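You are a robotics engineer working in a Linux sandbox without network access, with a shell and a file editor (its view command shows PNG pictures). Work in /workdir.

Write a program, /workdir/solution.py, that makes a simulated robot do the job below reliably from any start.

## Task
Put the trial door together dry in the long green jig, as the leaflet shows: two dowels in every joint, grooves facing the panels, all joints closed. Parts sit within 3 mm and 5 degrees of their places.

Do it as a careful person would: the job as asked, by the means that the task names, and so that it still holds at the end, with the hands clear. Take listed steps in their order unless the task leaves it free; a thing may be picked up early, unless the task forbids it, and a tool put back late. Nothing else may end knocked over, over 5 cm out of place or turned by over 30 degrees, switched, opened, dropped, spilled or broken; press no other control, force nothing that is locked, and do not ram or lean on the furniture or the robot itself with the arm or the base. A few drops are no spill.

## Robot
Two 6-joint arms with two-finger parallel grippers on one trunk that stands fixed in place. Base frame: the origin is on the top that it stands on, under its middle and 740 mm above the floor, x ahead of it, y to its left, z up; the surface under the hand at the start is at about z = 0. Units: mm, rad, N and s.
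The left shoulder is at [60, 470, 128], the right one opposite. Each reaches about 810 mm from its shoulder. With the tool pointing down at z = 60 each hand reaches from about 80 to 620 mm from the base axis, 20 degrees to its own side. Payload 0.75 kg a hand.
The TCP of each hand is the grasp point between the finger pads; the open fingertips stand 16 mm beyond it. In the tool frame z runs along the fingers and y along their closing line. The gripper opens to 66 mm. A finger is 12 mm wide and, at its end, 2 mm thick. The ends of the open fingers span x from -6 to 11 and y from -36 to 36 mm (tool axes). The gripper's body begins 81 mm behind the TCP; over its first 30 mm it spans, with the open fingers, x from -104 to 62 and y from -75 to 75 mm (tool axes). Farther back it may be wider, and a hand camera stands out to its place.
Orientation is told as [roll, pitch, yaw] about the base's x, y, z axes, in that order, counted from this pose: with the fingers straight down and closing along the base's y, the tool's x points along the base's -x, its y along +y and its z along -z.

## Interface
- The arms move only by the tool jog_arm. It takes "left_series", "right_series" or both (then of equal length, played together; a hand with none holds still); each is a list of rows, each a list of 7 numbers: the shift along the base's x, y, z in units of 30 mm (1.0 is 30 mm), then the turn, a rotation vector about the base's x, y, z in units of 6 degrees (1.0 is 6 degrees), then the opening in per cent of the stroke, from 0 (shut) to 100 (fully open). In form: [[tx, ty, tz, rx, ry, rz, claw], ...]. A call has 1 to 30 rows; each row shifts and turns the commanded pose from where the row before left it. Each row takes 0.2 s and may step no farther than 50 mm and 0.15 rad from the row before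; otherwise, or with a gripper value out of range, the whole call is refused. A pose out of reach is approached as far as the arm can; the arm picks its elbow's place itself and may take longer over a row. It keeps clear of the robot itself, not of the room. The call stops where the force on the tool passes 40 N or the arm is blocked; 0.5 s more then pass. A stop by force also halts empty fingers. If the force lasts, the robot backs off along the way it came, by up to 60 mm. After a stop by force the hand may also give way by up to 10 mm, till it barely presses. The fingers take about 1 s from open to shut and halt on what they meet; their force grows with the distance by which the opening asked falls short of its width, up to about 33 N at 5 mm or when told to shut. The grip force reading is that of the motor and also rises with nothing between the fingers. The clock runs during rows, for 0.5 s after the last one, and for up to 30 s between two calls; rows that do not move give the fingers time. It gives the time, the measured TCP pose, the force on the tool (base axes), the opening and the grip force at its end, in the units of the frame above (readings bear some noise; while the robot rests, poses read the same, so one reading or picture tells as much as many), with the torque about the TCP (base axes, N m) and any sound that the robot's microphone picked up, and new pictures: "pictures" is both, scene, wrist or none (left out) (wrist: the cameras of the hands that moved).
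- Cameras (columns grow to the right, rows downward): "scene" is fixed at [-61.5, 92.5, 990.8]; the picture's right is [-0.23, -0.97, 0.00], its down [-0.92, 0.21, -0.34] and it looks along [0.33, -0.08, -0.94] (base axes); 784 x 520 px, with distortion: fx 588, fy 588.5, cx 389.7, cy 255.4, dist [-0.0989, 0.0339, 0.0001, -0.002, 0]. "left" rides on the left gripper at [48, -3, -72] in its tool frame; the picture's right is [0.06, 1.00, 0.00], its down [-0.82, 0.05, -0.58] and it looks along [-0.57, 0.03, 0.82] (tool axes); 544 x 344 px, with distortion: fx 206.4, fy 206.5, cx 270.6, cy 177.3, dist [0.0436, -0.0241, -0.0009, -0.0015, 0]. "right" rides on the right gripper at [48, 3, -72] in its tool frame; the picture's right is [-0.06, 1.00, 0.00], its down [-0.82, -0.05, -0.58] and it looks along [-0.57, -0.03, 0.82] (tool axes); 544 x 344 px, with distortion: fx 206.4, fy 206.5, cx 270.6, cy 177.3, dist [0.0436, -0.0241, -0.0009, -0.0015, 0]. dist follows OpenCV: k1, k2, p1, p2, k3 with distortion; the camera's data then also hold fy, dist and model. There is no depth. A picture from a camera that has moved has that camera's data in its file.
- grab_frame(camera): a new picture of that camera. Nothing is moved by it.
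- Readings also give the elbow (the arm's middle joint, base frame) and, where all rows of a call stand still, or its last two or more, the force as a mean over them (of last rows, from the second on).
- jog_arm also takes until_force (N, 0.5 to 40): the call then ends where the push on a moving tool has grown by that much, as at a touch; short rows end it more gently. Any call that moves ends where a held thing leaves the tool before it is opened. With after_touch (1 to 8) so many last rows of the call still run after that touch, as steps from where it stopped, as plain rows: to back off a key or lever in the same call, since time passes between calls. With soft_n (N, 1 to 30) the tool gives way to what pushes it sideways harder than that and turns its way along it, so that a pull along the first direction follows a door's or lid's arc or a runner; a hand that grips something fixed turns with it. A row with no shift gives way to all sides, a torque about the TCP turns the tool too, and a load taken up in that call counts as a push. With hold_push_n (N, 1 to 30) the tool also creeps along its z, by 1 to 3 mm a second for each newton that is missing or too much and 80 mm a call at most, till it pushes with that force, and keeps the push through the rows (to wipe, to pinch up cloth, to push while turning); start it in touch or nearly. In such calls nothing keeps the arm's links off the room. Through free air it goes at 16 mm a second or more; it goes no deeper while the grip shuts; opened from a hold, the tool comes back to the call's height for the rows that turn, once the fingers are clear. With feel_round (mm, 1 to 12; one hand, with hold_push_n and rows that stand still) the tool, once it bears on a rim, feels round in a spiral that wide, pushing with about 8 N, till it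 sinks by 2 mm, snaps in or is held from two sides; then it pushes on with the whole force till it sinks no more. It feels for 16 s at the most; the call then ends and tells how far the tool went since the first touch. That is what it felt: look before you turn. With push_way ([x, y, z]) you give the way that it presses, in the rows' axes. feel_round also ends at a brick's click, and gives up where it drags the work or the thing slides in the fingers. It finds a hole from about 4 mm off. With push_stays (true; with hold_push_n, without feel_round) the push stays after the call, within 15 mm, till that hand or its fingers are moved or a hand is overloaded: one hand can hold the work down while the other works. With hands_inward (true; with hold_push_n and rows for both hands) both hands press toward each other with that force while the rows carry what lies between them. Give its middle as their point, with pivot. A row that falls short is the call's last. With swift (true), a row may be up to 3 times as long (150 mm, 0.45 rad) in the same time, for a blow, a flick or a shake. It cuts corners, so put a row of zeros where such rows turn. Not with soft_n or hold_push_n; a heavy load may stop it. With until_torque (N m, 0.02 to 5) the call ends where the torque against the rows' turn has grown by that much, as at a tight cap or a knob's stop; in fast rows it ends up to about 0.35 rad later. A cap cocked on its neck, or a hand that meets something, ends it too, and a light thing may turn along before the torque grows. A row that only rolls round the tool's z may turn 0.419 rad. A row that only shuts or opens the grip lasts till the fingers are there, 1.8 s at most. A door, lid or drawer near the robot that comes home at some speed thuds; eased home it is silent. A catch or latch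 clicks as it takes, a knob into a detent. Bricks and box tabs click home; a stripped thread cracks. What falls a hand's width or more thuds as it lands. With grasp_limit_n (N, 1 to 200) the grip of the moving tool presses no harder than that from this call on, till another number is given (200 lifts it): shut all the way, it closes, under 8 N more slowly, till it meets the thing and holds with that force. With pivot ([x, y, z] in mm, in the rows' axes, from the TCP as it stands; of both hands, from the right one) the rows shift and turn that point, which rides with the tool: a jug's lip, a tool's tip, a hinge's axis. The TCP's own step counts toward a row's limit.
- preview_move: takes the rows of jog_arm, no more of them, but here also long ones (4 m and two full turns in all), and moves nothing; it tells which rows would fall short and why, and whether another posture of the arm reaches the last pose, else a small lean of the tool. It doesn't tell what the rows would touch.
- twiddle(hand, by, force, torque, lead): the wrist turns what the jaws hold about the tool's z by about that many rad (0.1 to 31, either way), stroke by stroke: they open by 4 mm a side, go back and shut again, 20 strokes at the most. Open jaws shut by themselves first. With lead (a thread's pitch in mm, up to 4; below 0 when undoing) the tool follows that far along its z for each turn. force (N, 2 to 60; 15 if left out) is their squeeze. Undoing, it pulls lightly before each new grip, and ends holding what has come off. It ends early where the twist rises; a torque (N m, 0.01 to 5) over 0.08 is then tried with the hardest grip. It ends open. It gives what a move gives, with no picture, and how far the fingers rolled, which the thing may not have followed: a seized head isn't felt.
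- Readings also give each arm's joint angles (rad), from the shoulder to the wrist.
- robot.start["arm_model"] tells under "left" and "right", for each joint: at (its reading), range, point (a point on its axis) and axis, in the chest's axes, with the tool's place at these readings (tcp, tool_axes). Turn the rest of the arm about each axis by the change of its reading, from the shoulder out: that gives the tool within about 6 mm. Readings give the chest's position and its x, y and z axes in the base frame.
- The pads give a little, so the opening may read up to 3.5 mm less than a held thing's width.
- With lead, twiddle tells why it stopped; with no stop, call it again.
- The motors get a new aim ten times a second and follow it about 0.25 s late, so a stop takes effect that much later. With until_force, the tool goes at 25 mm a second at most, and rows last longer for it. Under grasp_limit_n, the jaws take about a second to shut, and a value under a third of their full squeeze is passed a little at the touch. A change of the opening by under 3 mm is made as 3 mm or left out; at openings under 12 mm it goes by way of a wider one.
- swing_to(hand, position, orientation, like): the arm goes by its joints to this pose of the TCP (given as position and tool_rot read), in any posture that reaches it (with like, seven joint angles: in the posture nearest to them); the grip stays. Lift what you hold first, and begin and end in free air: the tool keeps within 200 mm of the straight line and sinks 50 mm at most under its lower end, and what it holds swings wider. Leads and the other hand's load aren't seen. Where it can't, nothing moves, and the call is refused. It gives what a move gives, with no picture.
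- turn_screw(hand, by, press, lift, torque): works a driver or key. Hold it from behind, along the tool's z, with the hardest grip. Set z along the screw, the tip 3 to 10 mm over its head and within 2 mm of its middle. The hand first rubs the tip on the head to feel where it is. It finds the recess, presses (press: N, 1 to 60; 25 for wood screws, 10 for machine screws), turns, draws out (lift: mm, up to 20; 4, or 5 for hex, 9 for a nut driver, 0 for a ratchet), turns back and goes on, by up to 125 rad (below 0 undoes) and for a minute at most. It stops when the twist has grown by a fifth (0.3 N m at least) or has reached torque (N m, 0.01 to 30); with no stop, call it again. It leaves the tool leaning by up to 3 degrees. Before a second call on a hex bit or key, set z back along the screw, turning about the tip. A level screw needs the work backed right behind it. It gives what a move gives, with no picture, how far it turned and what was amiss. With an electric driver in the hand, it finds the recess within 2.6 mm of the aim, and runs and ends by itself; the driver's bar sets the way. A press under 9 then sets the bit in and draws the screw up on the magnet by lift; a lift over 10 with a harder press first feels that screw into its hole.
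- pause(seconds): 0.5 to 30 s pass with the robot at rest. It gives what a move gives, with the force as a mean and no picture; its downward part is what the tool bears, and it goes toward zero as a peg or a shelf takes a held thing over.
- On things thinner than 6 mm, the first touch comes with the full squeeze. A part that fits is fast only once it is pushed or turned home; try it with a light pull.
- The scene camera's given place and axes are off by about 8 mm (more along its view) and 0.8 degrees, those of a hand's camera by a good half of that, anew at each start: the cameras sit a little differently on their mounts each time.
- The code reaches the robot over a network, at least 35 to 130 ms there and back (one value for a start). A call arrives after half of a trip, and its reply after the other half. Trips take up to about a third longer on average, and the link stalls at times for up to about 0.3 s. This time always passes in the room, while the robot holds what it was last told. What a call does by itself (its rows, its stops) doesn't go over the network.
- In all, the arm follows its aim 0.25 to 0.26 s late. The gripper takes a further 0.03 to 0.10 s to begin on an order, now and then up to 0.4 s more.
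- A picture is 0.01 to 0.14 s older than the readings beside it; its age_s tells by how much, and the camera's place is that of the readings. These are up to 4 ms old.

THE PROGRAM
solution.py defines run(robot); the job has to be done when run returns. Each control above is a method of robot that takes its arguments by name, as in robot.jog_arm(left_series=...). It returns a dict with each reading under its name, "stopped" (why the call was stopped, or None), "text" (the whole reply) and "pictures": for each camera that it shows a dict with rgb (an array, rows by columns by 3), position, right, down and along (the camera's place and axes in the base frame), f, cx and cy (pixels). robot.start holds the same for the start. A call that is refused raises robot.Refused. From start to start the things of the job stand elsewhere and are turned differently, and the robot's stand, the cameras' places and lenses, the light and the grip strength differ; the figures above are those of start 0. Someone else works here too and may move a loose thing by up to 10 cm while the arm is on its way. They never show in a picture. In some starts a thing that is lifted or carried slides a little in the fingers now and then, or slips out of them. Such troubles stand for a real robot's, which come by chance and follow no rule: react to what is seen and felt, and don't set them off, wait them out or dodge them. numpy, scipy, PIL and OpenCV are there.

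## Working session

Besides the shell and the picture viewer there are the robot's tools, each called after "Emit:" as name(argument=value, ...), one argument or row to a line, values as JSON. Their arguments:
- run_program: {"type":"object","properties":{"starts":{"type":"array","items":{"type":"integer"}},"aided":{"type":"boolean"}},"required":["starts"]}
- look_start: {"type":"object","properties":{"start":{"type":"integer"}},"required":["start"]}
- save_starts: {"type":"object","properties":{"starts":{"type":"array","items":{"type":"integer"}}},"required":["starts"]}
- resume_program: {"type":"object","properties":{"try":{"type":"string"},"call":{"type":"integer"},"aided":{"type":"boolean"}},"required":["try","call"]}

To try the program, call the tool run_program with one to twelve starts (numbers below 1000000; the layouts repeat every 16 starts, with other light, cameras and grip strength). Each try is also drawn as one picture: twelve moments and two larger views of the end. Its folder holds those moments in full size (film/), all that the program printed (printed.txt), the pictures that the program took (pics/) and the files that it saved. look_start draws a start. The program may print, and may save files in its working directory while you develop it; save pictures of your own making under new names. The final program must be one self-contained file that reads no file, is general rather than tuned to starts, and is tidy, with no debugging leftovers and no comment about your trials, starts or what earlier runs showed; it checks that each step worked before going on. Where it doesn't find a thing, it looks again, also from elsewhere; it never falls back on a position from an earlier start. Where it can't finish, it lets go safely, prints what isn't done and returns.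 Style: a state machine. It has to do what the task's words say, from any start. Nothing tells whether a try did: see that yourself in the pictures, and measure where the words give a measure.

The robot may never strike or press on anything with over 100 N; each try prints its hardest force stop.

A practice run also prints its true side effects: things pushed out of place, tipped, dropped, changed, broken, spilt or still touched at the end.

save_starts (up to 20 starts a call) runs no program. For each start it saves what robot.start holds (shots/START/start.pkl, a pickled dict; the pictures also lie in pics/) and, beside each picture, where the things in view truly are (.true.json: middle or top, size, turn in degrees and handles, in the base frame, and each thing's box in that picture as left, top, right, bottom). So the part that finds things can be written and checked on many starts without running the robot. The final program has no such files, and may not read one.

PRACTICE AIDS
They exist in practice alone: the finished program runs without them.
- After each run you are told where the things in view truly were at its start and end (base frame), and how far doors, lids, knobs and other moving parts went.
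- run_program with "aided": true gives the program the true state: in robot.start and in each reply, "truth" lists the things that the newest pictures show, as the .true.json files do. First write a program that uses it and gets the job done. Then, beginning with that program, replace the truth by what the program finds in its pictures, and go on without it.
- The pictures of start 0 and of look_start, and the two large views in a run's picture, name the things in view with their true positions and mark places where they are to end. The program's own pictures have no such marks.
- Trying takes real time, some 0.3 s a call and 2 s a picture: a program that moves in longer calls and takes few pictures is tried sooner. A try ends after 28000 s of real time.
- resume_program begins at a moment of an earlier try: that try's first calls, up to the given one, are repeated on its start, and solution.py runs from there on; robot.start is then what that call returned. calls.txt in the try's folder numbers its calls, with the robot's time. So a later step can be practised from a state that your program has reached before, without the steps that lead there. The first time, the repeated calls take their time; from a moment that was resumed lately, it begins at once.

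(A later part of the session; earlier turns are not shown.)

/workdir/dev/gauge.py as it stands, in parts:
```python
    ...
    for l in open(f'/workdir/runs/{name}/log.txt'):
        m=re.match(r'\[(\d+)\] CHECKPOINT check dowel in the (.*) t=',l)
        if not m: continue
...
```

```bash
cd /workdir && for f in runs/0[3-6]*/log.txt; do if grep -q "has left the hand" $f; then echo "== $f"; grep -B6 "has left the hand" $f | grep -E "CHECKPOINT [a-z]|has left" | sed 's/CHECKPOINT/##/; s/; the commanded.*//' | cut -c1-140; fi; done; cat src/b_shapes.py; cat src/d_find.py
```

```text
# ------------------------------------------------------------------------------------ shapes
# A shape's origin is the middle of its underside: x is through the door, y along it and z up.

THICK, WIDE, GROOVE_DEEP = 12.0, 42.0, 5.0
RAIL_LONG, RAIL_HIGH, UPRIGHT_LONG = 346.0, 42.0, 180.0
PANEL_THICK, PANEL_WIDE, PANEL_HIGH = 5.0, 118.0, 189.0
DOWEL_THICK, DOWEL_LONG = 6.0, 35.0
JOINTS, HOLES = (152.0, 0.0, -152.0), (10.0, -10.0)
RAIL_BORE, UPRIGHT_BORE = 15.0, 21.0
JIG_PLATE, JIG_FLOOR, JIG_TOP = 9.0, 12.0, 36.0
HOLDER_FLOOR, HOLDER_TOP = 5.0, 36.0
RACK_TOP, RACK_FLOOR, RACK_PITCH = 20.0, 8.0, 28.0

BENCH, WOOD, GREEN, WHITE, GREY, SAGE, HOLE, BEECH, VAGUE, BACKDROP = range(10)
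COLOURS = np.array([(165, 125, 95), (195, 142, 80), (110, 150, 115), (240, 232, 222), (160, 152, 145),
                    (145, 170, 130), (40, 30, 20), (230, 190, 140), (0, 0, 0), (165, 125, 95)], float)


def box(paint, x, y, z):
    """Each extent is a pair of limits, or one number for a half width about zero."""
    return np.array([np.sort(e) if np.ndim(e) else (-e, e) for e in (x, y, z)], float).T, paint


def hole(y, z):
    return y, z - 0.05, z + 0.05, DOWEL_THICK / 2, HOLE


class Shape:
    """Boxes and upright cylinders (y, bottom, top, radius, paint), with points along their edges."""

    def __init__(self, paint, boxes=(), pegs=()):
        self.paint, self.boxes, self.pegs = paint, list(boxes), list(pegs)
        limits = [b for b, _ in boxes] + [box(0, r, (y - r, y + r), (a, b))[0] for y, a, b, r, _ in pegs]
        self.limits = np.array([np.min(limits, (0, 1)), np.max(limits, (0, 1))])
        self.size = self.limits[1] - self.limits[0]
        self.footprint = np.ptp([b for b, p in boxes if p == paint] or limits, (0, 1))[:2]
        self.corners = np.stack(np.meshgrid(*self.limits.T), -1).reshape(-1, 3)
        points, ways = [], []
        for (low, high), _ in boxes:
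            for axis in range(3):
                count = int((high - low)[axis] / 1.5)
                for u, v in ((0, 0), (0, 1), (1, 0), (1, 1)):
                    share = np.c_[(np.arange(count) + 0.5) / max(count, 1), np.full((count, 2), (u, v))]
                    points.append(low + np.roll(share, axis, 1) * (high - low))
                    ways.append(np.tile(np.eye(3)[axis], (count, 1)))
        ring = np.array([rot(Z * a) @ X for a in np.arange(24) * 15 * DEG])
        for y, _, top, radius, colour in pegs:
            if colour == HOLE:
                points.append(ring * radius + (0, y, top))
                ways.append(np.cross(Z, ring))
        self.points = np.vstack(points + [np.zeros((0, 3))])
        self.ways = np.vstack(ways + [np.zeros((0, 3))])

    def distance(self, points):
        return box_distance(points - self.limits.mean(0), self.size / 2)

    def edges(self, eye):
        """Points on the edges and their directions; a dowel's outline depends on the eye's place."""
        points, ways = [self.points], [self.ways]
        for y, bottom, top, radius, colour in self.pegs:
            if colour == HOLE:
                continue
            toward = (eye - y * Y) * (1, 1, 0)
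            half = np.arccos(min(radius / norm(toward), 1))
            heights = np.arange(bottom + 1, top - 0.5, 0.7)[:, None]
            for angle in (half, -half):
                points.append(y * Y + rot(Z * angle) @ unit(toward) * radius * 1.001 + heights * Z)
                ways.append(np.tile(Z, (len(heights), 1)))
            ring = np.array([rot(Z * a) @ unit(toward) for a in np.linspace(-1.2, 1.2, 9)])
            for level, sign in ((top, -1), (top, 1), (bottom, 1)):
                points.append(sign * ring * radius + (0, y, level))
                ways.append(np.cross(Z, ring))
        return np.vstack(points), np.vstack(ways)

    def cast(self, eye, rays):
        """For each ray: how far along it the shape is hit, the paint there and the face's axis."""
        slope = 1 / np.where(np.abs(rays) < 1e-9, 1e-9, rays)
        depth, paint, face = np.full(len(rays), np.inf), np.zeros(len(rays), int), np.zeros(len(rays), int)

        def slabs(limits, rows):
            a, b = (limits[0] - eye) * slope[rows], (limits[1] - eye) * slope[rows]
            return np.minimum(a, b), np.maximum(a, b)

        def enter(near, far, colour):
            first = near.max(1)
            hit = (first < far.min(1)) & (first > 0) & (first < depth[rows])
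            depth[rows[hit]], paint[rows[hit]], face[rows[hit]] = first[hit], colour, near.argmax(1)[hit]

        near, far = slabs(self.limits, slice(None))
        rows = np.flatnonzero(np.maximum(near.max(1), 0) < far.min(1))
        if len(rows):
            for limits, colour in self.boxes:
                enter(*slabs(limits, rows), colour)
            for y, bottom, top, radius, colour in self.pegs:
                near, far = slabs(np.array([bottom * Z, top * Z]), rows)
                flat, off = rays[rows, :2], eye[:2] - (0, y)
                a, b = (flat**2).sum(1) + 1e-12, flat @ off
                root = np.sqrt(np.maximum(b * b - a * (off @ off - radius**2), 0))
                near[:, :2], far[:, :2] = ((-b - root) / a)[:, None], ((-b + root) / a)[:, None]
                enter(near, far, colour)
        return depth, paint, face


def rail_shape(groove_up):
    half, floor = RAIL_LONG / 2, RAIL_HIGH - GROOVE_DEEP
    cheeks = [box(WHITE, (3 * s, 6 * s), half, (0, RAIL_HIGH)) for s in (1, -1)]
    if not groove_up:
        return Shape(WHITE, cheeks + [box(WHITE, 3, half, (GROOVE_DEEP, RAIL_HIGH))])
    return Shape(WHITE, cheeks + [box(GREY, 3, half, (0, floor))],
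                 [hole(y + dy, floor) for y in JOINTS for dy in HOLES])


def upright_shape(grooves):
    """A muntin has two grooves; a stile has one, on its +y side."""
    half = WIDE / 2
    core = (-half + GROOVE_DEEP * (grooves == 2), half - GROOVE_DEEP)
    cheeks = [box(WHITE, (3 * s, 6 * s), half, (0, UPRIGHT_LONG)) for s in (1, -1)]
    return Shape(WHITE, cheeks + [box(WHITE, 3, core, (0, UPRIGHT_LONG))],
                 [hole(y, UPRIGHT_LONG) for y in HOLES])


JIG = Shape(GREEN, [box(GREEN, 20.2, 200.2, (JIG_PLATE, JIG_TOP)), box(WOOD, 39.5, 200.2, (0, JIG_PLATE))]
            + [box(VAGUE, x, y, (JIG_TOP, JIG_TOP + 0.1))
               for x, y in ((8.3, 175), (20, (174, 177.5)), (20, (-174, -177.5)))])
RACK = Shape(WOOD, [box(WOOD, 12, 175.5, (0, RACK_TOP))])
FULL_RACK = Shape(WOOD, RACK.boxes, [(RACK_PITCH * (i - 5.5), RACK_TOP, RACK_FLOOR + DOWEL_LONG - 0.7, DOWEL_THICK / 2,
                                      BEECH) for i in range(12)])
LOWER_RAIL, UPPER_RAIL = RAILS = rail_shape(True), rail_shape(False)
FALLEN_RAIL = Shape(WHITE, [box(WHITE, RAIL_HIGH / 2, RAIL_LONG / 2, (0, THICK))])
STILE, MUNTIN = UPRIGHTS = upright_shape(1), upright_shape(2)
ANY_UPRIGHT = Shape(WHITE, [box(WHITE, THICK / 2, WIDE / 2, (0, UPRIGHT_LONG))], STILE.pegs)
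PANEL = Shape(SAGE, [box(SAGE, PANEL_THICK / 2, PANEL_WIDE / 2, (0, PANEL_HIGH))])
DOWEL = Shape(BEECH, pegs=[(0, 0.7, DOWEL_LONG - 0.7, DOWEL_THICK / 2, BEECH)])

# The outline of the finger on the +y side as its camera sees it, from the pad's plane, in tool axes.
FINGER = np.array([(15.5, 14.6, -20), (8.2, 0.7, 16), (8.2, 0, 16), (-2, 0, 16), (-13.2, 3.1, -20)])
FINGERTIP, PALM = np.array([(3.0, 0, 16), (10, 0, -75)])
PALM_RIBS = np.array([(12.6, 0, -73), (-12.6, 0, -73)])  # the palm is open between them


def finger_outline(sign, opening):
    return (FINGER + Y * opening / 2) * (1, sign, 1)


# Rows of balls (centre and radius) that cover a finger and the rest of the hand, in tool axes.
FINGER_BALLS = np.vstack([np.linspace(*row) for row in (
    ((1, 1.5, 13.5, 3), (-12, 13, -45, 11), 10), ((5, 1.5, 13.5, 3), (14, 13, -45, 11), 10),
    ((1, 9, -25, 8), (1, 14, -70, 13), 4), ((-12, 14, -65, 13), (14, 14, -65, 13), 2))])
HAND_BALLS = np.vstack([np.linspace(*row) for row in (
    ((-10, -65, -92, 13), (-10, 65, -92, 13), 9), ((10, -65, -92, 13), (10, 65, -92, 13), 9),
    ((53, 0, -81, 15), (25, 0, -100, 12), 3), ((-30, 0, -125, 34), (-80, 0, -128, 34), 3),
    ((0, 0, -125, 38), (0, 0, -HAND, 38), 4))])


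def arm_balls(hand, q, opening):
    """Balls in the base frame that cover an arm."""
    tool, middle = forward(hand, q)[0], elbow(hand, q)
    finger = FINGER_BALLS + (0, opening / 2, 0, 0)
    balls = np.vstack([finger, finger * (1, -1, 1, 1), HAND_BALLS])
    balls[:, :3] = apply(tool, balls[:, :3])
    return np.vstack([balls, np.linspace(balls[-1], (*middle, 42), 9),
                      np.linspace((*middle, 50), (*shoulder(hand), 60), 6)])

# ---------------------------------------------------------------------------- finding things

BENCH_DEEP = 490.0  # what lies farther ahead belongs to the leaflet
CELL = 3.0
BENCH_GRID = np.stack(np.meshgrid(np.arange(30, 660, CELL), np.arange(-500, 500, CELL), 0, indexing="ij"), -1)[:, :, 0]
UNSURE = (4, 4, 3, 0.01, 0.015, 0.04)


def paint_map(world, picture, paint):
    """How much each pixel has the colour of a paint, judged against the colour of the bench."""
    spots = picture.pixels(apply(inv(world.camera(picture)[0]), BENCH_GRID[:150:5, ::5]))
    shown = picture.shows(spots)
    if shown.sum() < 20:
        return None
    colour = (picture.tones[1] - np.median(sample(picture.tones[1], spots)[shown], 0))[..., 1:]
    wanted = (tone(COLOURS[paint]) - tone(COLOURS[BENCH]))[1:]
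    strength = np.clip(colour @ wanted / (wanted @ wanted) * 2.5 - 0.4, 0, 1)
    return np.float32(strength * np.clip((unit(colour) @ unit(wanted) - 0.86) / 0.08, 0, 1))


def footprints(world, pictures, shape, heights, count):
    """The likeliest places on the bench for a block of a shape's paint and footprint that fills these heights."""
    size, (total, views) = shape.footprint, np.zeros((2,) + BENCH_GRID.shape[:2], np.float32)
    for picture in pictures:
        view, painted = inv(world.camera(picture)[0]), paint_map(world, picture, shape.paint)
        if painted is None:
            continue
        known = picture.cover(0 * painted, [apply(view @ world.place(b), b.shape.corners) for b in world.bodies])
        for height in heights:
            spots = picture.pixels(apply(view, BENCH_GRID + height * Z))
            shown = picture.shows(spots) * (1 - sample(known, spots))
            total += shown * np.log(0.1 + sample(painted, spots))
            views += shown
    filled = np.exp((total + 0.3 * np.log(0.3)) / (views + 0.3))
    reach = int((norm(size) / 2 + 18) / CELL)
    around = np.moveaxis(np.mgrid[-reach:reach + 1, -reach:reach + 1], 0, -1) * CELL
    best, angles = np.zeros((2,) + filled.shape)
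    for angle in np.arange(0, np.pi, 2 * CELL / max(size)):
        outside = (np.abs(around @ rot(Z * angle)[:2, :2]) - np.divide(size, 2)).max(-1)
        inner, ring = np.clip(0.5 - outside / CELL, 0, 1), (outside > 3) & (outside < 15)
        score = cv2.filter2D(filled, -1, np.float32(inner / inner.sum() - 1.2 * ring / ring.sum()))
        angles[score > best] = angle
        best = np.maximum(best, score)
    places = []
    while len(places) < count and best.max() > 0.02:
        cell = np.unravel_index(best.argmax(), best.shape)
        places.append(pose(BENCH_GRID[cell], rot(Z * angles[cell])))
        best[(np.abs(apply(inv(places[-1]), BENCH_GRID)[..., :2]) < np.divide(size, 2) + 15).all(-1)] = 0
    return places


def find_standing(world, pictures, shapes, count=1, spread=UNSURE):
    """Adds up to so many things of these shapes to the world, those that the pictures bear out best."""
    foot, rim, leeway = (0, 0, 30) if shapes[0] in (JIG, RACK) else (HOLDER_FLOOR, HOLDER_TOP, 9)
    veils = {shape: min(rim, 0.53 * shape.size[2]) for shape in shapes}

    def fit(shape, place, doubt):
        body = world.add(shape, place, doubt)
        body.veiled = veils[shape]
        sizes = [len(world.outline(picture, body)[0]) * world.random.uniform(0.3, 1) for picture in pictures]
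        agreement(world, [pictures[k] for k in np.argsort(sizes)[::-1]], body)
        return body

    before, fits, found = world.state(), [], []
    for shape in shapes:
        _, long, high = shape.size
        heights = np.linspace(max(veils[shape], 0.4 * high), foot + high - 3, 3)
        for guess, twist in product(footprints(world, pictures, shape, heights, count + 5), (0, 8, -8)):
            body = fit(shape, guess @ pose(foot * Z, rot(Z * twist / long)), spread)
            place = world.place(body)
            if abs(place[2, 3] - foot) < leeway and place[2, 2] > np.cos(4 * DEG) and place[0, 3] < BENCH_DEEP:
                fits.append((agreement(world, pictures, body, need=np.inf), shape, place))
            world.restore(before)
    for score, shape, place in sorted(fits, key=lambda fit: -fit[0]):
        _, long, high = shape.size
        vacant = all(b.shape.distance(apply(inv(world.place(b)) @ place, high / 2 * Z)) > 8 for b in world.bodies)
        if vacant and score > 0.45: log('   fit', shape.size, fmt(place), int(score * 100))
        if vacant and score > (0.62 if long == RAIL_LONG else 0.5) and len(found) < count:
            found.append(fit(shape, place, np.multiply(spread, 0.25)))
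    return found


def agreement(world, pictures, body, need=0.5, floor=20):
    """The share of a body's outline that the pictures show, marked down if little of it is in view."""
    shares, counts = np.array([world.observe(picture, body, need) for picture in pictures]).T
    return shares @ counts / (counts.sum() + floor)


def calibrate(world, pictures, bodies):
    """Fits fixed things to the pictures of one camera, in several orders because a first fit may mislead."""
    def fit(first):
        for picture, body in product(pictures[first:] + pictures[:first], bodies):
            world.observe(picture, body)
        return np.mean([agreement(world, pictures, body, need=np.inf) for body in bodies])

    return world.best_of(fit, range(5))


def track(world, pictures, body, spread, about=(0, 0, 0), steady=False):
    """Fits a body that has likely moved by a spread about a point of it; unless it is steady, maybe much farther."""
    def fit(scale):
        world.loosen(body, np.multiply(spread, abs(scale)), about)
        share = agreement(world, pictures[::np.sign(scale)], body, floor=1)
        return share - caution * np.log(abs(scale)), share

    caution = 0.15 if body.shape is DOWEL else 0.03  # any two edges side by side look like a dowel
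    return wider(body, caution, world.best_of(fit, (1,) if steady else (1, 5, -5, 25, -25)))[1]


def shade(world, pictures, body, points, beside):
    """How bright points of a body are against those to either side of them, in the view where they are darkest."""
    ratios = [1.0]
    for picture, slip in product(pictures, (-0.3, 0, 0.3)):
        camera = world.camera(picture)[0]
        shifts = np.outer(slip + np.array([0, 1, -1]), beside)
        seen = apply(world.view(picture, body)[0], np.array(points) + shifts[:, None])
        spots = picture.pixels(seen)
        clear = world.cast(camera[:3, 3], seen[0] @ camera[:3, :3].T)[0] > 1 - 8 / seen[0, :, 2]
        clear &= picture.shows(spots).all(0) & (norm(spots[1] - spots[2], axis=1) > 4)
        if clear.sum() >= 2:
            light = sample(picture.sharp, spots)[:, clear].mean((1, 2)) + 5
            ratios.append(light[0] / light[1:].min())
    return min(ratios)
```

```bash
cd /workdir && dev/lr 041_start37 775 800 200; dev/lr 054_start62 34 46 200
```

```text
[775] look [0.67 0.84 0.67 0.92 0.85]
[775] look load 0.64
[775] align [-0.34 -0.3 0. 0.46 0.58 -0.28]
[775] ## lower dowel in the muntin t=1829
[776] lower [ 1.01 -0.78 18.92 0.43 0.44 -0.14] [ 1.93 -0.75 7.36]
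[777] lower () [ 1.25 -0.96 17.4 0.61 0.52 -0.15] [-2.63 4.73 4.7 ]
[777] ## push dowel in the muntin t=1834
[779] ## release dowel in the muntin t=1837
[781] ## check dowel in the muntin t=1840
[783] wider 118.0 25 0.83
[783] wider 42.0 -5 0.88
[783] look [0.71 0.82 0. 0.83 0.88]
[783] look door 0.74
[783] RESULT dowel in the muntin [ 0.71 -0.84 17.17 1.06 0.89 -0. ] 0.74 2.1
[783] ## press dowel in the muntin t=1840
[787] touch left 7.2 1.2 [0.56 0.71 1.97]
[788] press 10 [0.8 1.1] l [-0.47 -0.67 16.42] [-0. 1. 11.]
[789] press 14 [0.8 1.1] l [ 0.23 -0.74 16.12] [-2. 3. 15.]
[790] press 18 [0.8 1.1] l [ 1.21 -0.15 15.57] [-1. 2. 21.]
[791] press 21 [0.8 1.1] l [ 0.4 -0.33 14.9 ] [-4. 5. 19.]
[792] press 24 [0.8 1.1] l [ 0.22 0.35 14.69] [-6. 7. 17.]
[793] STOP stopped in row 27 (left hand): the held thing left the tool; the commanded pose is now the measured one
[794] press 27 [0.8 1.1] l [ 2.57 1.61 15.07] [-2. 2. 1.]
[795] press 24 [0.8 1.1] l [ 1.66 1.24 14.19] [-0. 3. 23.]
[796] press 24 [0.8 1.1] l [ 1.33 1.74 13.97] [ 0. 2. 25.]
[797] press 24 [0.8 1.1] l [ 1.47 1. 13.78] [-0. 4. 24.]
[798] press 24 [0.8 1.1] l [ 1.57 0.59 13.91] [ 4. -1. 30.]
[799] press 24 [0.8 1.1] l [ 0.35 -0.08 13.65] [-4. 9. 23.]
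[800] press 24 [0.8 1.1] l [ 0.79 -0.78 13.6 ] [ 2. 2. 31.]
[34] look [0.91 0. ]
[34] look part 0.98
[41] width 11.4 29.6
[42] STOP stopped in row 3 (left hand): the held thing left the tool; the commanded pose is now the measured one
[44] Traceback (most recent call last):
 File "solution.py", line 2028, in run
 try: main(Recorder(robot))
 ~~~~^^^^^^^^^^^^^^^^^
 File "solution.py", line 2050, in run
 until(lambda: job.state=='poise' and job.piece.shape is DOWEL)
 ~~~~~^^^^^^^^^^^^^^^^^^^^^^^^^^^^^^^^^^^^^^^^^^^^^^^^^^^^^^^^^
 File "solution.py", line 2048, in until
 job.visits[job.state]+=1; job.state=getattr(job,job.state)()
 ~~~~~~~~~~~~~~~~~~~~~~^^
 File "solution.py", line 1568, in hoist
 rig.go(hand, raised(start, 36), step=6)
 ~~~~~~^^^^^^^^^^^^^^^^^^^^^^^^^^^^^^^^^
 File "solution.py", line 1029, in go
 self.follow({hand: self.line(hand, waypoints, step)})
 ~~~~~~~~~~~^^^^^^^^^^^^^^^^^^^^^^^^^^^^^^^^^^^^^^^^^^
 File "solution.py", line 1019, in follow
 self.drive({hand: self.arms[hand].commands(self.world.q[hand], path) for hand, path in paths.items()})
 ~~~~~~~~~~^^^^^^^^^^^^^^^^^^^^^^^^^^^^^^^^^^^^^^^^^^^^^^^^^^^^^^^^^^^^^^^^^^^^^^^^^^^^^^^^^^^^^^^^^^^^
 File "solution.py", line 1015, in drive
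 raise Trouble("a move was cut short")
<run_path>.Trouble: a move was cut short

[44] real 258.9369421005249
```

```bash
cd /workdir && python3 dev/fin.py /tmp/final.py; wc /tmp/final.py; sed -n 1,330p /tmp/final.py
```

```text
undefined: set()
unused: set()
attributes never read: set()
2076 lines 107937 bytes
  2075  13222 107937 /tmp/final.py
"""Dry assembly of the trial door: two rails, three uprights, two panels and twelve dowels.

The shapes of the parts are known; their places are found in pictures.  One Kalman filter holds
the poses of all things together with the errors of the arms' joints and of the cameras' mounts,
and every picture refines it by the edges that it shows.  A state machine works down the leaflet.
Units are mm and rad.  Poses are 4 x 4 matrices in the base frame.
"""
from collections import Counter
from itertools import product, takewhile

import cv2
import numpy as np
from numpy.linalg import inv, norm
from scipy.spatial.distance import cdist
from scipy.spatial.transform import Rotation

# ---------------------------------------------------------------------------------- geometry

X, Y, Z = np.eye(3)
DEG = np.pi / 180


def rot(vector):
    return cv2.Rodrigues(np.asarray(vector, float))[0]


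def rotvec(matrix):
    return Rotation.from_matrix(matrix[:3, :3]).as_rotvec()


def pose(position=(0, 0, 0), rotation=np.eye(3)):
    T = np.eye(4)
    T[:3, :3], T[:3, 3] = rotation, position
    return T


def turn(vector, about=(0, 0, 0)):
    return pose(about - rot(vector) @ about, rot(vector))


def apply(T, points):
    return points @ T[:3, :3].T + T[:3, 3]


def adjoint(T):
    """Takes a small shift and turn from T's own axes into those that T is given in."""
    A = np.kron(np.eye(2), T[:3, :3])
    A[:3, 3:] = np.cross(T[:3, 3], T[:3, :3].T).T
    return A


def difference(goal, now):
    """The shift and the turn, in base axes, that lead from one pose to another."""
    return np.r_[goal[:3, 3] - now[:3, 3], rotvec(goal[:3, :3] @ now[:3, :3].T)]


def span(a, b):
    """How far apart two poses are, a turn being counted by the way that the wrist goes."""
    cosine = ((a[:3, :3] * b[:3, :3]).sum() - 1) / 2
    return max(norm(a[:3, 3] - b[:3, 3]), 220 * np.arccos(np.clip(cosine, -1, 1)))


def shifted(T, d):
    """The pose that has this difference from another."""
    return pose(T[:3, 3] + d[:3], rot(d[3:]) @ T[:3, :3])


def straight(start, goal, step):
    """Poses along the straight way to a goal, at most a step apart."""
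    count = int(span(goal, start) / step) + 1
    return [shifted(start, difference(goal, start) * (k + 1) / count) for k in range(count)]


def unit(v):
    return v / (norm(v, axis=-1, keepdims=True) + 1e-12)


def box_distance(points, half):
    """How far points lie outside a box round the origin; below zero inside it."""
    outside = np.abs(points) - half
    return norm(np.maximum(outside, 0), axis=-1) + np.minimum(outside.max(-1), 0)


def raised(T, height):
    return pose(height * Z) @ T


HALF_TURN = turn(Z * np.pi)

# -------------------------------------------------------------------------------- kinematics

SIDE = {"left": 1, "right": -1}
OTHER = {"left": "right", "right": "left"}
TOOL_DOWN = np.diag([-1.0, 1.0, -1.0])
UPPER_ARM, FOREARM, HAND = np.array([60.0, 0, 300]), 300.0, 199.7


def shoulder(hand):
    return np.array([60.0, 470 * SIDE[hand], 128])


def forward(hand, q):
    """The tool's pose, and for each of the six joints the twist of its axis (as columns)."""
    roll = -SIDE[hand] * Z
    links = (0 * Z, UPPER_ARM, FOREARM * Z, 0 * Z, 0 * Z, HAND * Z)
    point, R, points, axes = shoulder(hand), np.eye(3), [], []
    for axis, angle, link in zip((roll, Y, Y, roll, Y, roll), q, links):
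        points.append(point)
        axes.append(R @ axis)
        R = R @ rot(axis * angle)
        point = point + R @ link
    return pose(point, R), np.c_[np.cross(points, axes), axes].T


def effects(hand, q, point):
    """The shift of a point that rides with the tool, and the turn, that each joint gives (as columns)."""
    tool, axes = forward(hand, q)
    return adjoint(pose(-apply(tool, point))) @ axes


def inverse(hand, T):
    """Joint angles for a tool pose, elbow up; the arm is stretched toward what it cannot reach."""
    sign, upper = -SIDE[hand], norm(UPPER_ARM)
    wrist = T[:3, 3] - HAND * T[:3, 2] - shoulder(hand)
    bend = np.arccos(np.clip((wrist @ wrist - upper**2 - FOREARM**2) / (2 * upper * FOREARM), -1, 1))
    waist = np.arctan2(wrist[1], wrist[0])
    lean = np.arctan2(norm(wrist[:2]), wrist[2])
    lean -= np.arctan2(FOREARM * np.sin(bend), upper + FOREARM * np.cos(bend))
    crank = np.arctan2(UPPER_ARM[0], UPPER_ARM[2])
    R = (rot(Z * waist) @ rot(Y * (lean + bend))).T @ T[:3, :3]
    return np.array([sign * waist, lean - crank, bend + crank, sign * np.arctan2(R[1, 2], R[0, 2]),
                     np.arccos(np.clip(R[2, 2], -1, 1)), sign * np.arctan2(R[2, 1], -R[2, 0])])


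def elbow(hand, q):
    return shoulder(hand) + rot(-SIDE[hand] * Z * q[0]) @ rot(Y * q[1]) @ UPPER_ARM


def comfortable(hand, q, spare=0.0):
    """Whether a posture has so many degrees of travel to spare, and its elbow keeps off the wall on the left."""
    low, high = np.array([(26, -120, 15, -165), (150, 120, 121, 165)])
    within = (q[2:] / DEG > low + spare) & (q[2:] / DEG < high - spare)
    return within.all() and elbow(hand, q)[1] < 502


def read_pose(reply, hand):
    tilt = Rotation.from_euler("xyz", reply[hand + "_tool_rot"]).as_matrix()
    return pose(reply[hand + "_position"], tilt @ TOOL_DOWN)


def read_posture(reply, hand):
    """The joint readings, refined by the finer reading of the tool's pose."""
    q = np.delete(reply[hand + "_joint angles"], 2)
    weight = np.repeat([1 / 150, 2.0], 3)
    J, off = effects(hand, q, 0 * Z) * weight[:, None], difference(read_pose(reply, hand), forward(hand, q)[0])
    return q + np.linalg.solve(J.T @ J + np.eye(6), J.T @ (weight * off))


def pointing(heading, tilt=0.0):
    """The tool's axes when its camera looks toward a heading and the fingers are tilted that way too."""
    return rot(Z * heading * DEG) @ rot(-Y * tilt * DEG) @ TOOL_DOWN


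# ------------------------------------------------------------------------------------ shapes
# A shape's origin is the middle of its underside: x is through the door, y along it and z up.

THICK, WIDE, GROOVE_DEEP = 12.0, 42.0, 5.0
RAIL_LONG, RAIL_HIGH, UPRIGHT_LONG = 346.0, 42.0, 180.0
PANEL_THICK, PANEL_WIDE, PANEL_HIGH = 5.0, 118.0, 189.0
DOWEL_THICK, DOWEL_LONG = 6.0, 35.0
JOINTS, HOLES = (152.0, 0.0, -152.0), (10.0, -10.0)
RAIL_BORE, UPRIGHT_BORE = 15.0, 21.0
JIG_PLATE, JIG_FLOOR, JIG_TOP = 9.0, 12.0, 36.0
HOLDER_FLOOR, HOLDER_TOP = 5.0, 36.0
RACK_TOP, RACK_FLOOR, RACK_PITCH = 20.0, 8.0, 28.0

BENCH, WOOD, GREEN, WHITE, GREY, SAGE, HOLE, BEECH, VAGUE, BACKDROP = range(10)
COLOURS = np.array([(165, 125, 95), (195, 142, 80), (110, 150, 115), (240, 232, 222), (160, 152, 145),
                    (145, 170, 130), (40, 30, 20), (230, 190, 140), (0, 0, 0), (165, 125, 95)], float)


def box(paint, x, y, z):
    """Each extent is a pair of limits, or one number for a half width about zero."""
    return np.array([np.sort(e) if np.ndim(e) else (-e, e) for e in (x, y, z)], float).T, paint


def hole(y, z):
    return y, z - 0.05, z + 0.05, DOWEL_THICK / 2, HOLE


class Shape:
    """Boxes and upright cylinders (y, bottom, top, radius, paint), with points along their edges."""

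    def __init__(self, paint, boxes=(), pegs=()):
        self.paint, self.boxes, self.pegs = paint, list(boxes), list(pegs)
        limits = [b for b, _ in boxes] + [box(0, r, (y - r, y + r), (a, b))[0] for y, a, b, r, _ in pegs]
        self.limits = np.array([np.min(limits, (0, 1)), np.max(limits, (0, 1))])
        self.size = self.limits[1] - self.limits[0]
        self.footprint = np.ptp([b for b, p in boxes if p == paint] or limits, (0, 1))[:2]
        self.corners = np.stack(np.meshgrid(*self.limits.T), -1).reshape(-1, 3)
        points, ways = [], []
        for (low, high), _ in boxes:
            for axis in range(3):
                count = int((high - low)[axis] / 1.5)
                for u, v in ((0, 0), (0, 1), (1, 0), (1, 1)):
                    share = np.c_[(np.arange(count) + 0.5) / max(count, 1), np.full((count, 2), (u, v))]
                    points.append(low + np.roll(share, axis, 1) * (high - low))
                    ways.append(np.tile(np.eye(3)[axis], (count, 1)))
        ring = np.array([rot(Z * a) @ X for a in np.arange(24) * 15 * DEG])
        for y, _, top, radius, colour in pegs:
            if colour == HOLE:
                points.append(ring * radius + (0, y, top))
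                ways.append(np.cross(Z, ring))
        self.points = np.vstack(points + [np.zeros((0, 3))])
        self.ways = np.vstack(ways + [np.zeros((0, 3))])

    def distance(self, points):
        return box_distance(points - self.limits.mean(0), self.size / 2)

    def edges(self, eye):
        """Points on the edges and their directions; a dowel's outline depends on the eye's place."""
        points, ways = [self.points], [self.ways]
        for y, bottom, top, radius, colour in self.pegs:
            if colour == HOLE:
                continue
            toward = (eye - y * Y) * (1, 1, 0)
            half = np.arccos(min(radius / norm(toward), 1))
            heights = np.arange(bottom + 1, top - 0.5, 0.7)[:, None]
            for angle in (half, -half):
                points.append(y * Y + rot(Z * angle) @ unit(toward) * radius * 1.001 + heights * Z)
                ways.append(np.tile(Z, (len(heights), 1)))
            ring = np.array([rot(Z * a) @ unit(toward) for a in np.linspace(-1.2, 1.2, 9)])
            for level, sign in ((top, -1), (top, 1), (bottom, 1)):
                points.append(sign * ring * radius + (0, y, level))
                ways.append(np.cross(Z, ring))
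        return np.vstack(points), np.vstack(ways)

    def cast(self, eye, rays):
        """For each ray: how far along it the shape is hit, the paint there and the face's axis."""
        slope = 1 / np.where(np.abs(rays) < 1e-9, 1e-9, rays)
        depth, paint, face = np.full(len(rays), np.inf), np.zeros(len(rays), int), np.zeros(len(rays), int)

        def slabs(limits, rows):
            a, b = (limits[0] - eye) * slope[rows], (limits[1] - eye) * slope[rows]
            return np.minimum(a, b), np.maximum(a, b)

        def enter(near, far, colour):
            first = near.max(1)
            hit = (first < far.min(1)) & (first > 0) & (first < depth[rows])
            depth[rows[hit]], paint[rows[hit]], face[rows[hit]] = first[hit], colour, near.argmax(1)[hit]

        near, far = slabs(self.limits, slice(None))
        rows = np.flatnonzero(np.maximum(near.max(1), 0) < far.min(1))
        if len(rows):
            for limits, colour in self.boxes:
                enter(*slabs(limits, rows), colour)
            for y, bottom, top, radius, colour in self.pegs:
                near, far = slabs(np.array([bottom * Z, top * Z]), rows)
                flat, off = rays[rows, :2], eye[:2] - (0, y)
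                a, b = (flat**2).sum(1) + 1e-12, flat @ off
                root = np.sqrt(np.maximum(b * b - a * (off @ off - radius**2), 0))
                near[:, :2], far[:, :2] = ((-b - root) / a)[:, None], ((-b + root) / a)[:, None]
                enter(near, far, colour)
        return depth, paint, face


def rail_shape(groove_up):
    half, floor = RAIL_LONG / 2, RAIL_HIGH - GROOVE_DEEP
    cheeks = [box(WHITE, (3 * s, 6 * s), half, (0, RAIL_HIGH)) for s in (1, -1)]
    if not groove_up:
        return Shape(WHITE, cheeks + [box(WHITE, 3, half, (GROOVE_DEEP, RAIL_HIGH))])
    return Shape(WHITE, cheeks + [box(GREY, 3, half, (0, floor))],
                 [hole(y + dy, floor) for y in JOINTS for dy in HOLES])


def upright_shape(grooves):
    """A muntin has two grooves; a stile has one, on its +y side."""
    half = WIDE / 2
    core = (-half + GROOVE_DEEP * (grooves == 2), half - GROOVE_DEEP)
    cheeks = [box(WHITE, (3 * s, 6 * s), half, (0, UPRIGHT_LONG)) for s in (1, -1)]
    return Shape(WHITE, cheeks + [box(WHITE, 3, core, (0, UPRIGHT_LONG))],
                 [hole(y, UPRIGHT_LONG) for y in HOLES])


JIG = Shape(GREEN, [box(GREEN, 20.2, 200.2, (JIG_PLATE, JIG_TOP)), box(WOOD, 39.5, 200.2, (0, JIG_PLATE))]
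            + [box(VAGUE, x, y, (JIG_TOP, JIG_TOP + 0.1))
               for x, y in ((8.3, 175), (20, (174, 177.5)), (20, (-174, -177.5)))])
RACK = Shape(WOOD, [box(WOOD, 12, 175.5, (0, RACK_TOP))])
FULL_RACK = Shape(WOOD, RACK.boxes, [(RACK_PITCH * (i - 5.5), RACK_TOP, RACK_FLOOR + DOWEL_LONG - 0.7, DOWEL_THICK / 2,
                                      BEECH) for i in range(12)])
LOWER_RAIL, UPPER_RAIL = RAILS = rail_shape(True), rail_shape(False)
FALLEN_RAIL = Shape(WHITE, [box(WHITE, RAIL_HIGH / 2, RAIL_LONG / 2, (0, THICK))])
STILE, MUNTIN = UPRIGHTS = upright_shape(1), upright_shape(2)
ANY_UPRIGHT = Shape(WHITE, [box(WHITE, THICK / 2, WIDE / 2, (0, UPRIGHT_LONG))], STILE.pegs)
PANEL = Shape(SAGE, [box(SAGE, PANEL_THICK / 2, PANEL_WIDE / 2, (0, PANEL_HIGH))])
DOWEL = Shape(BEECH, pegs=[(0, 0.7, DOWEL_LONG - 0.7, DOWEL_THICK / 2, BEECH)])

# The outline of the finger on the +y side as its camera sees it, from the pad's plane, in tool axes.
FINGER = np.array([(15.5, 14.6, -20), (8.2, 0.7, 16), (8.2, 0, 16), (-2, 0, 16), (-13.2, 3.1, -20)])
FINGERTIP, PALM = np.array([(3.0, 0, 16), (10, 0, -75)])
PALM_RIBS = np.array([(12.6, 0, -73), (-12.6, 0, -73)])  # the palm is open between them


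def finger_outline(sign, opening):
    return (FINGER + Y * opening / 2) * (1, sign, 1)


# Rows of balls (centre and radius) that cover a finger and the rest of the hand, in tool axes.
FINGER_BALLS = np.vstack([np.linspace(*row) for row in (
    ((1, 1.5, 13.5, 3), (-12, 13, -45, 11), 10), ((5, 1.5, 13.5, 3), (14, 13, -45, 11), 10),
    ((1, 9, -25, 8), (1, 14, -70, 13), 4), ((-12, 14, -65, 13), (14, 14, -65, 13), 2))])
HAND_BALLS = np.vstack([np.linspace(*row) for row in (
    ((-10, -65, -92, 13), (-10, 65, -92, 13), 9), ((10, -65, -92, 13), (10, 65, -92, 13), 9),
    ((53, 0, -81, 15), (25, 0, -100, 12), 3), ((-30, 0, -125, 34), (-80, 0, -128, 34), 3),
    ((0, 0, -125, 38), (0, 0, -HAND, 38), 4))])


def arm_balls(hand, q, opening):
    """Balls in the base frame that cover an arm."""
    tool, middle = forward(hand, q)[0], elbow(hand, q)
    finger = FINGER_BALLS + (0, opening / 2, 0, 0)
    balls = np.vstack([finger, finger * (1, -1, 1, 1), HAND_BALLS])
    balls[:, :3] = apply(tool, balls[:, :3])
    return np.vstack([balls, np.linspace(balls[-1], (*middle, 42), 9),
                      np.linspace((*middle, 50), (*shoulder(hand), 60), 6)])

# ------------------------------------------------------------------------------------ vision

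ALL_ROUND = unit(np.mgrid[-1:2, -1:2, -1:2].reshape(3, -1).T)
```

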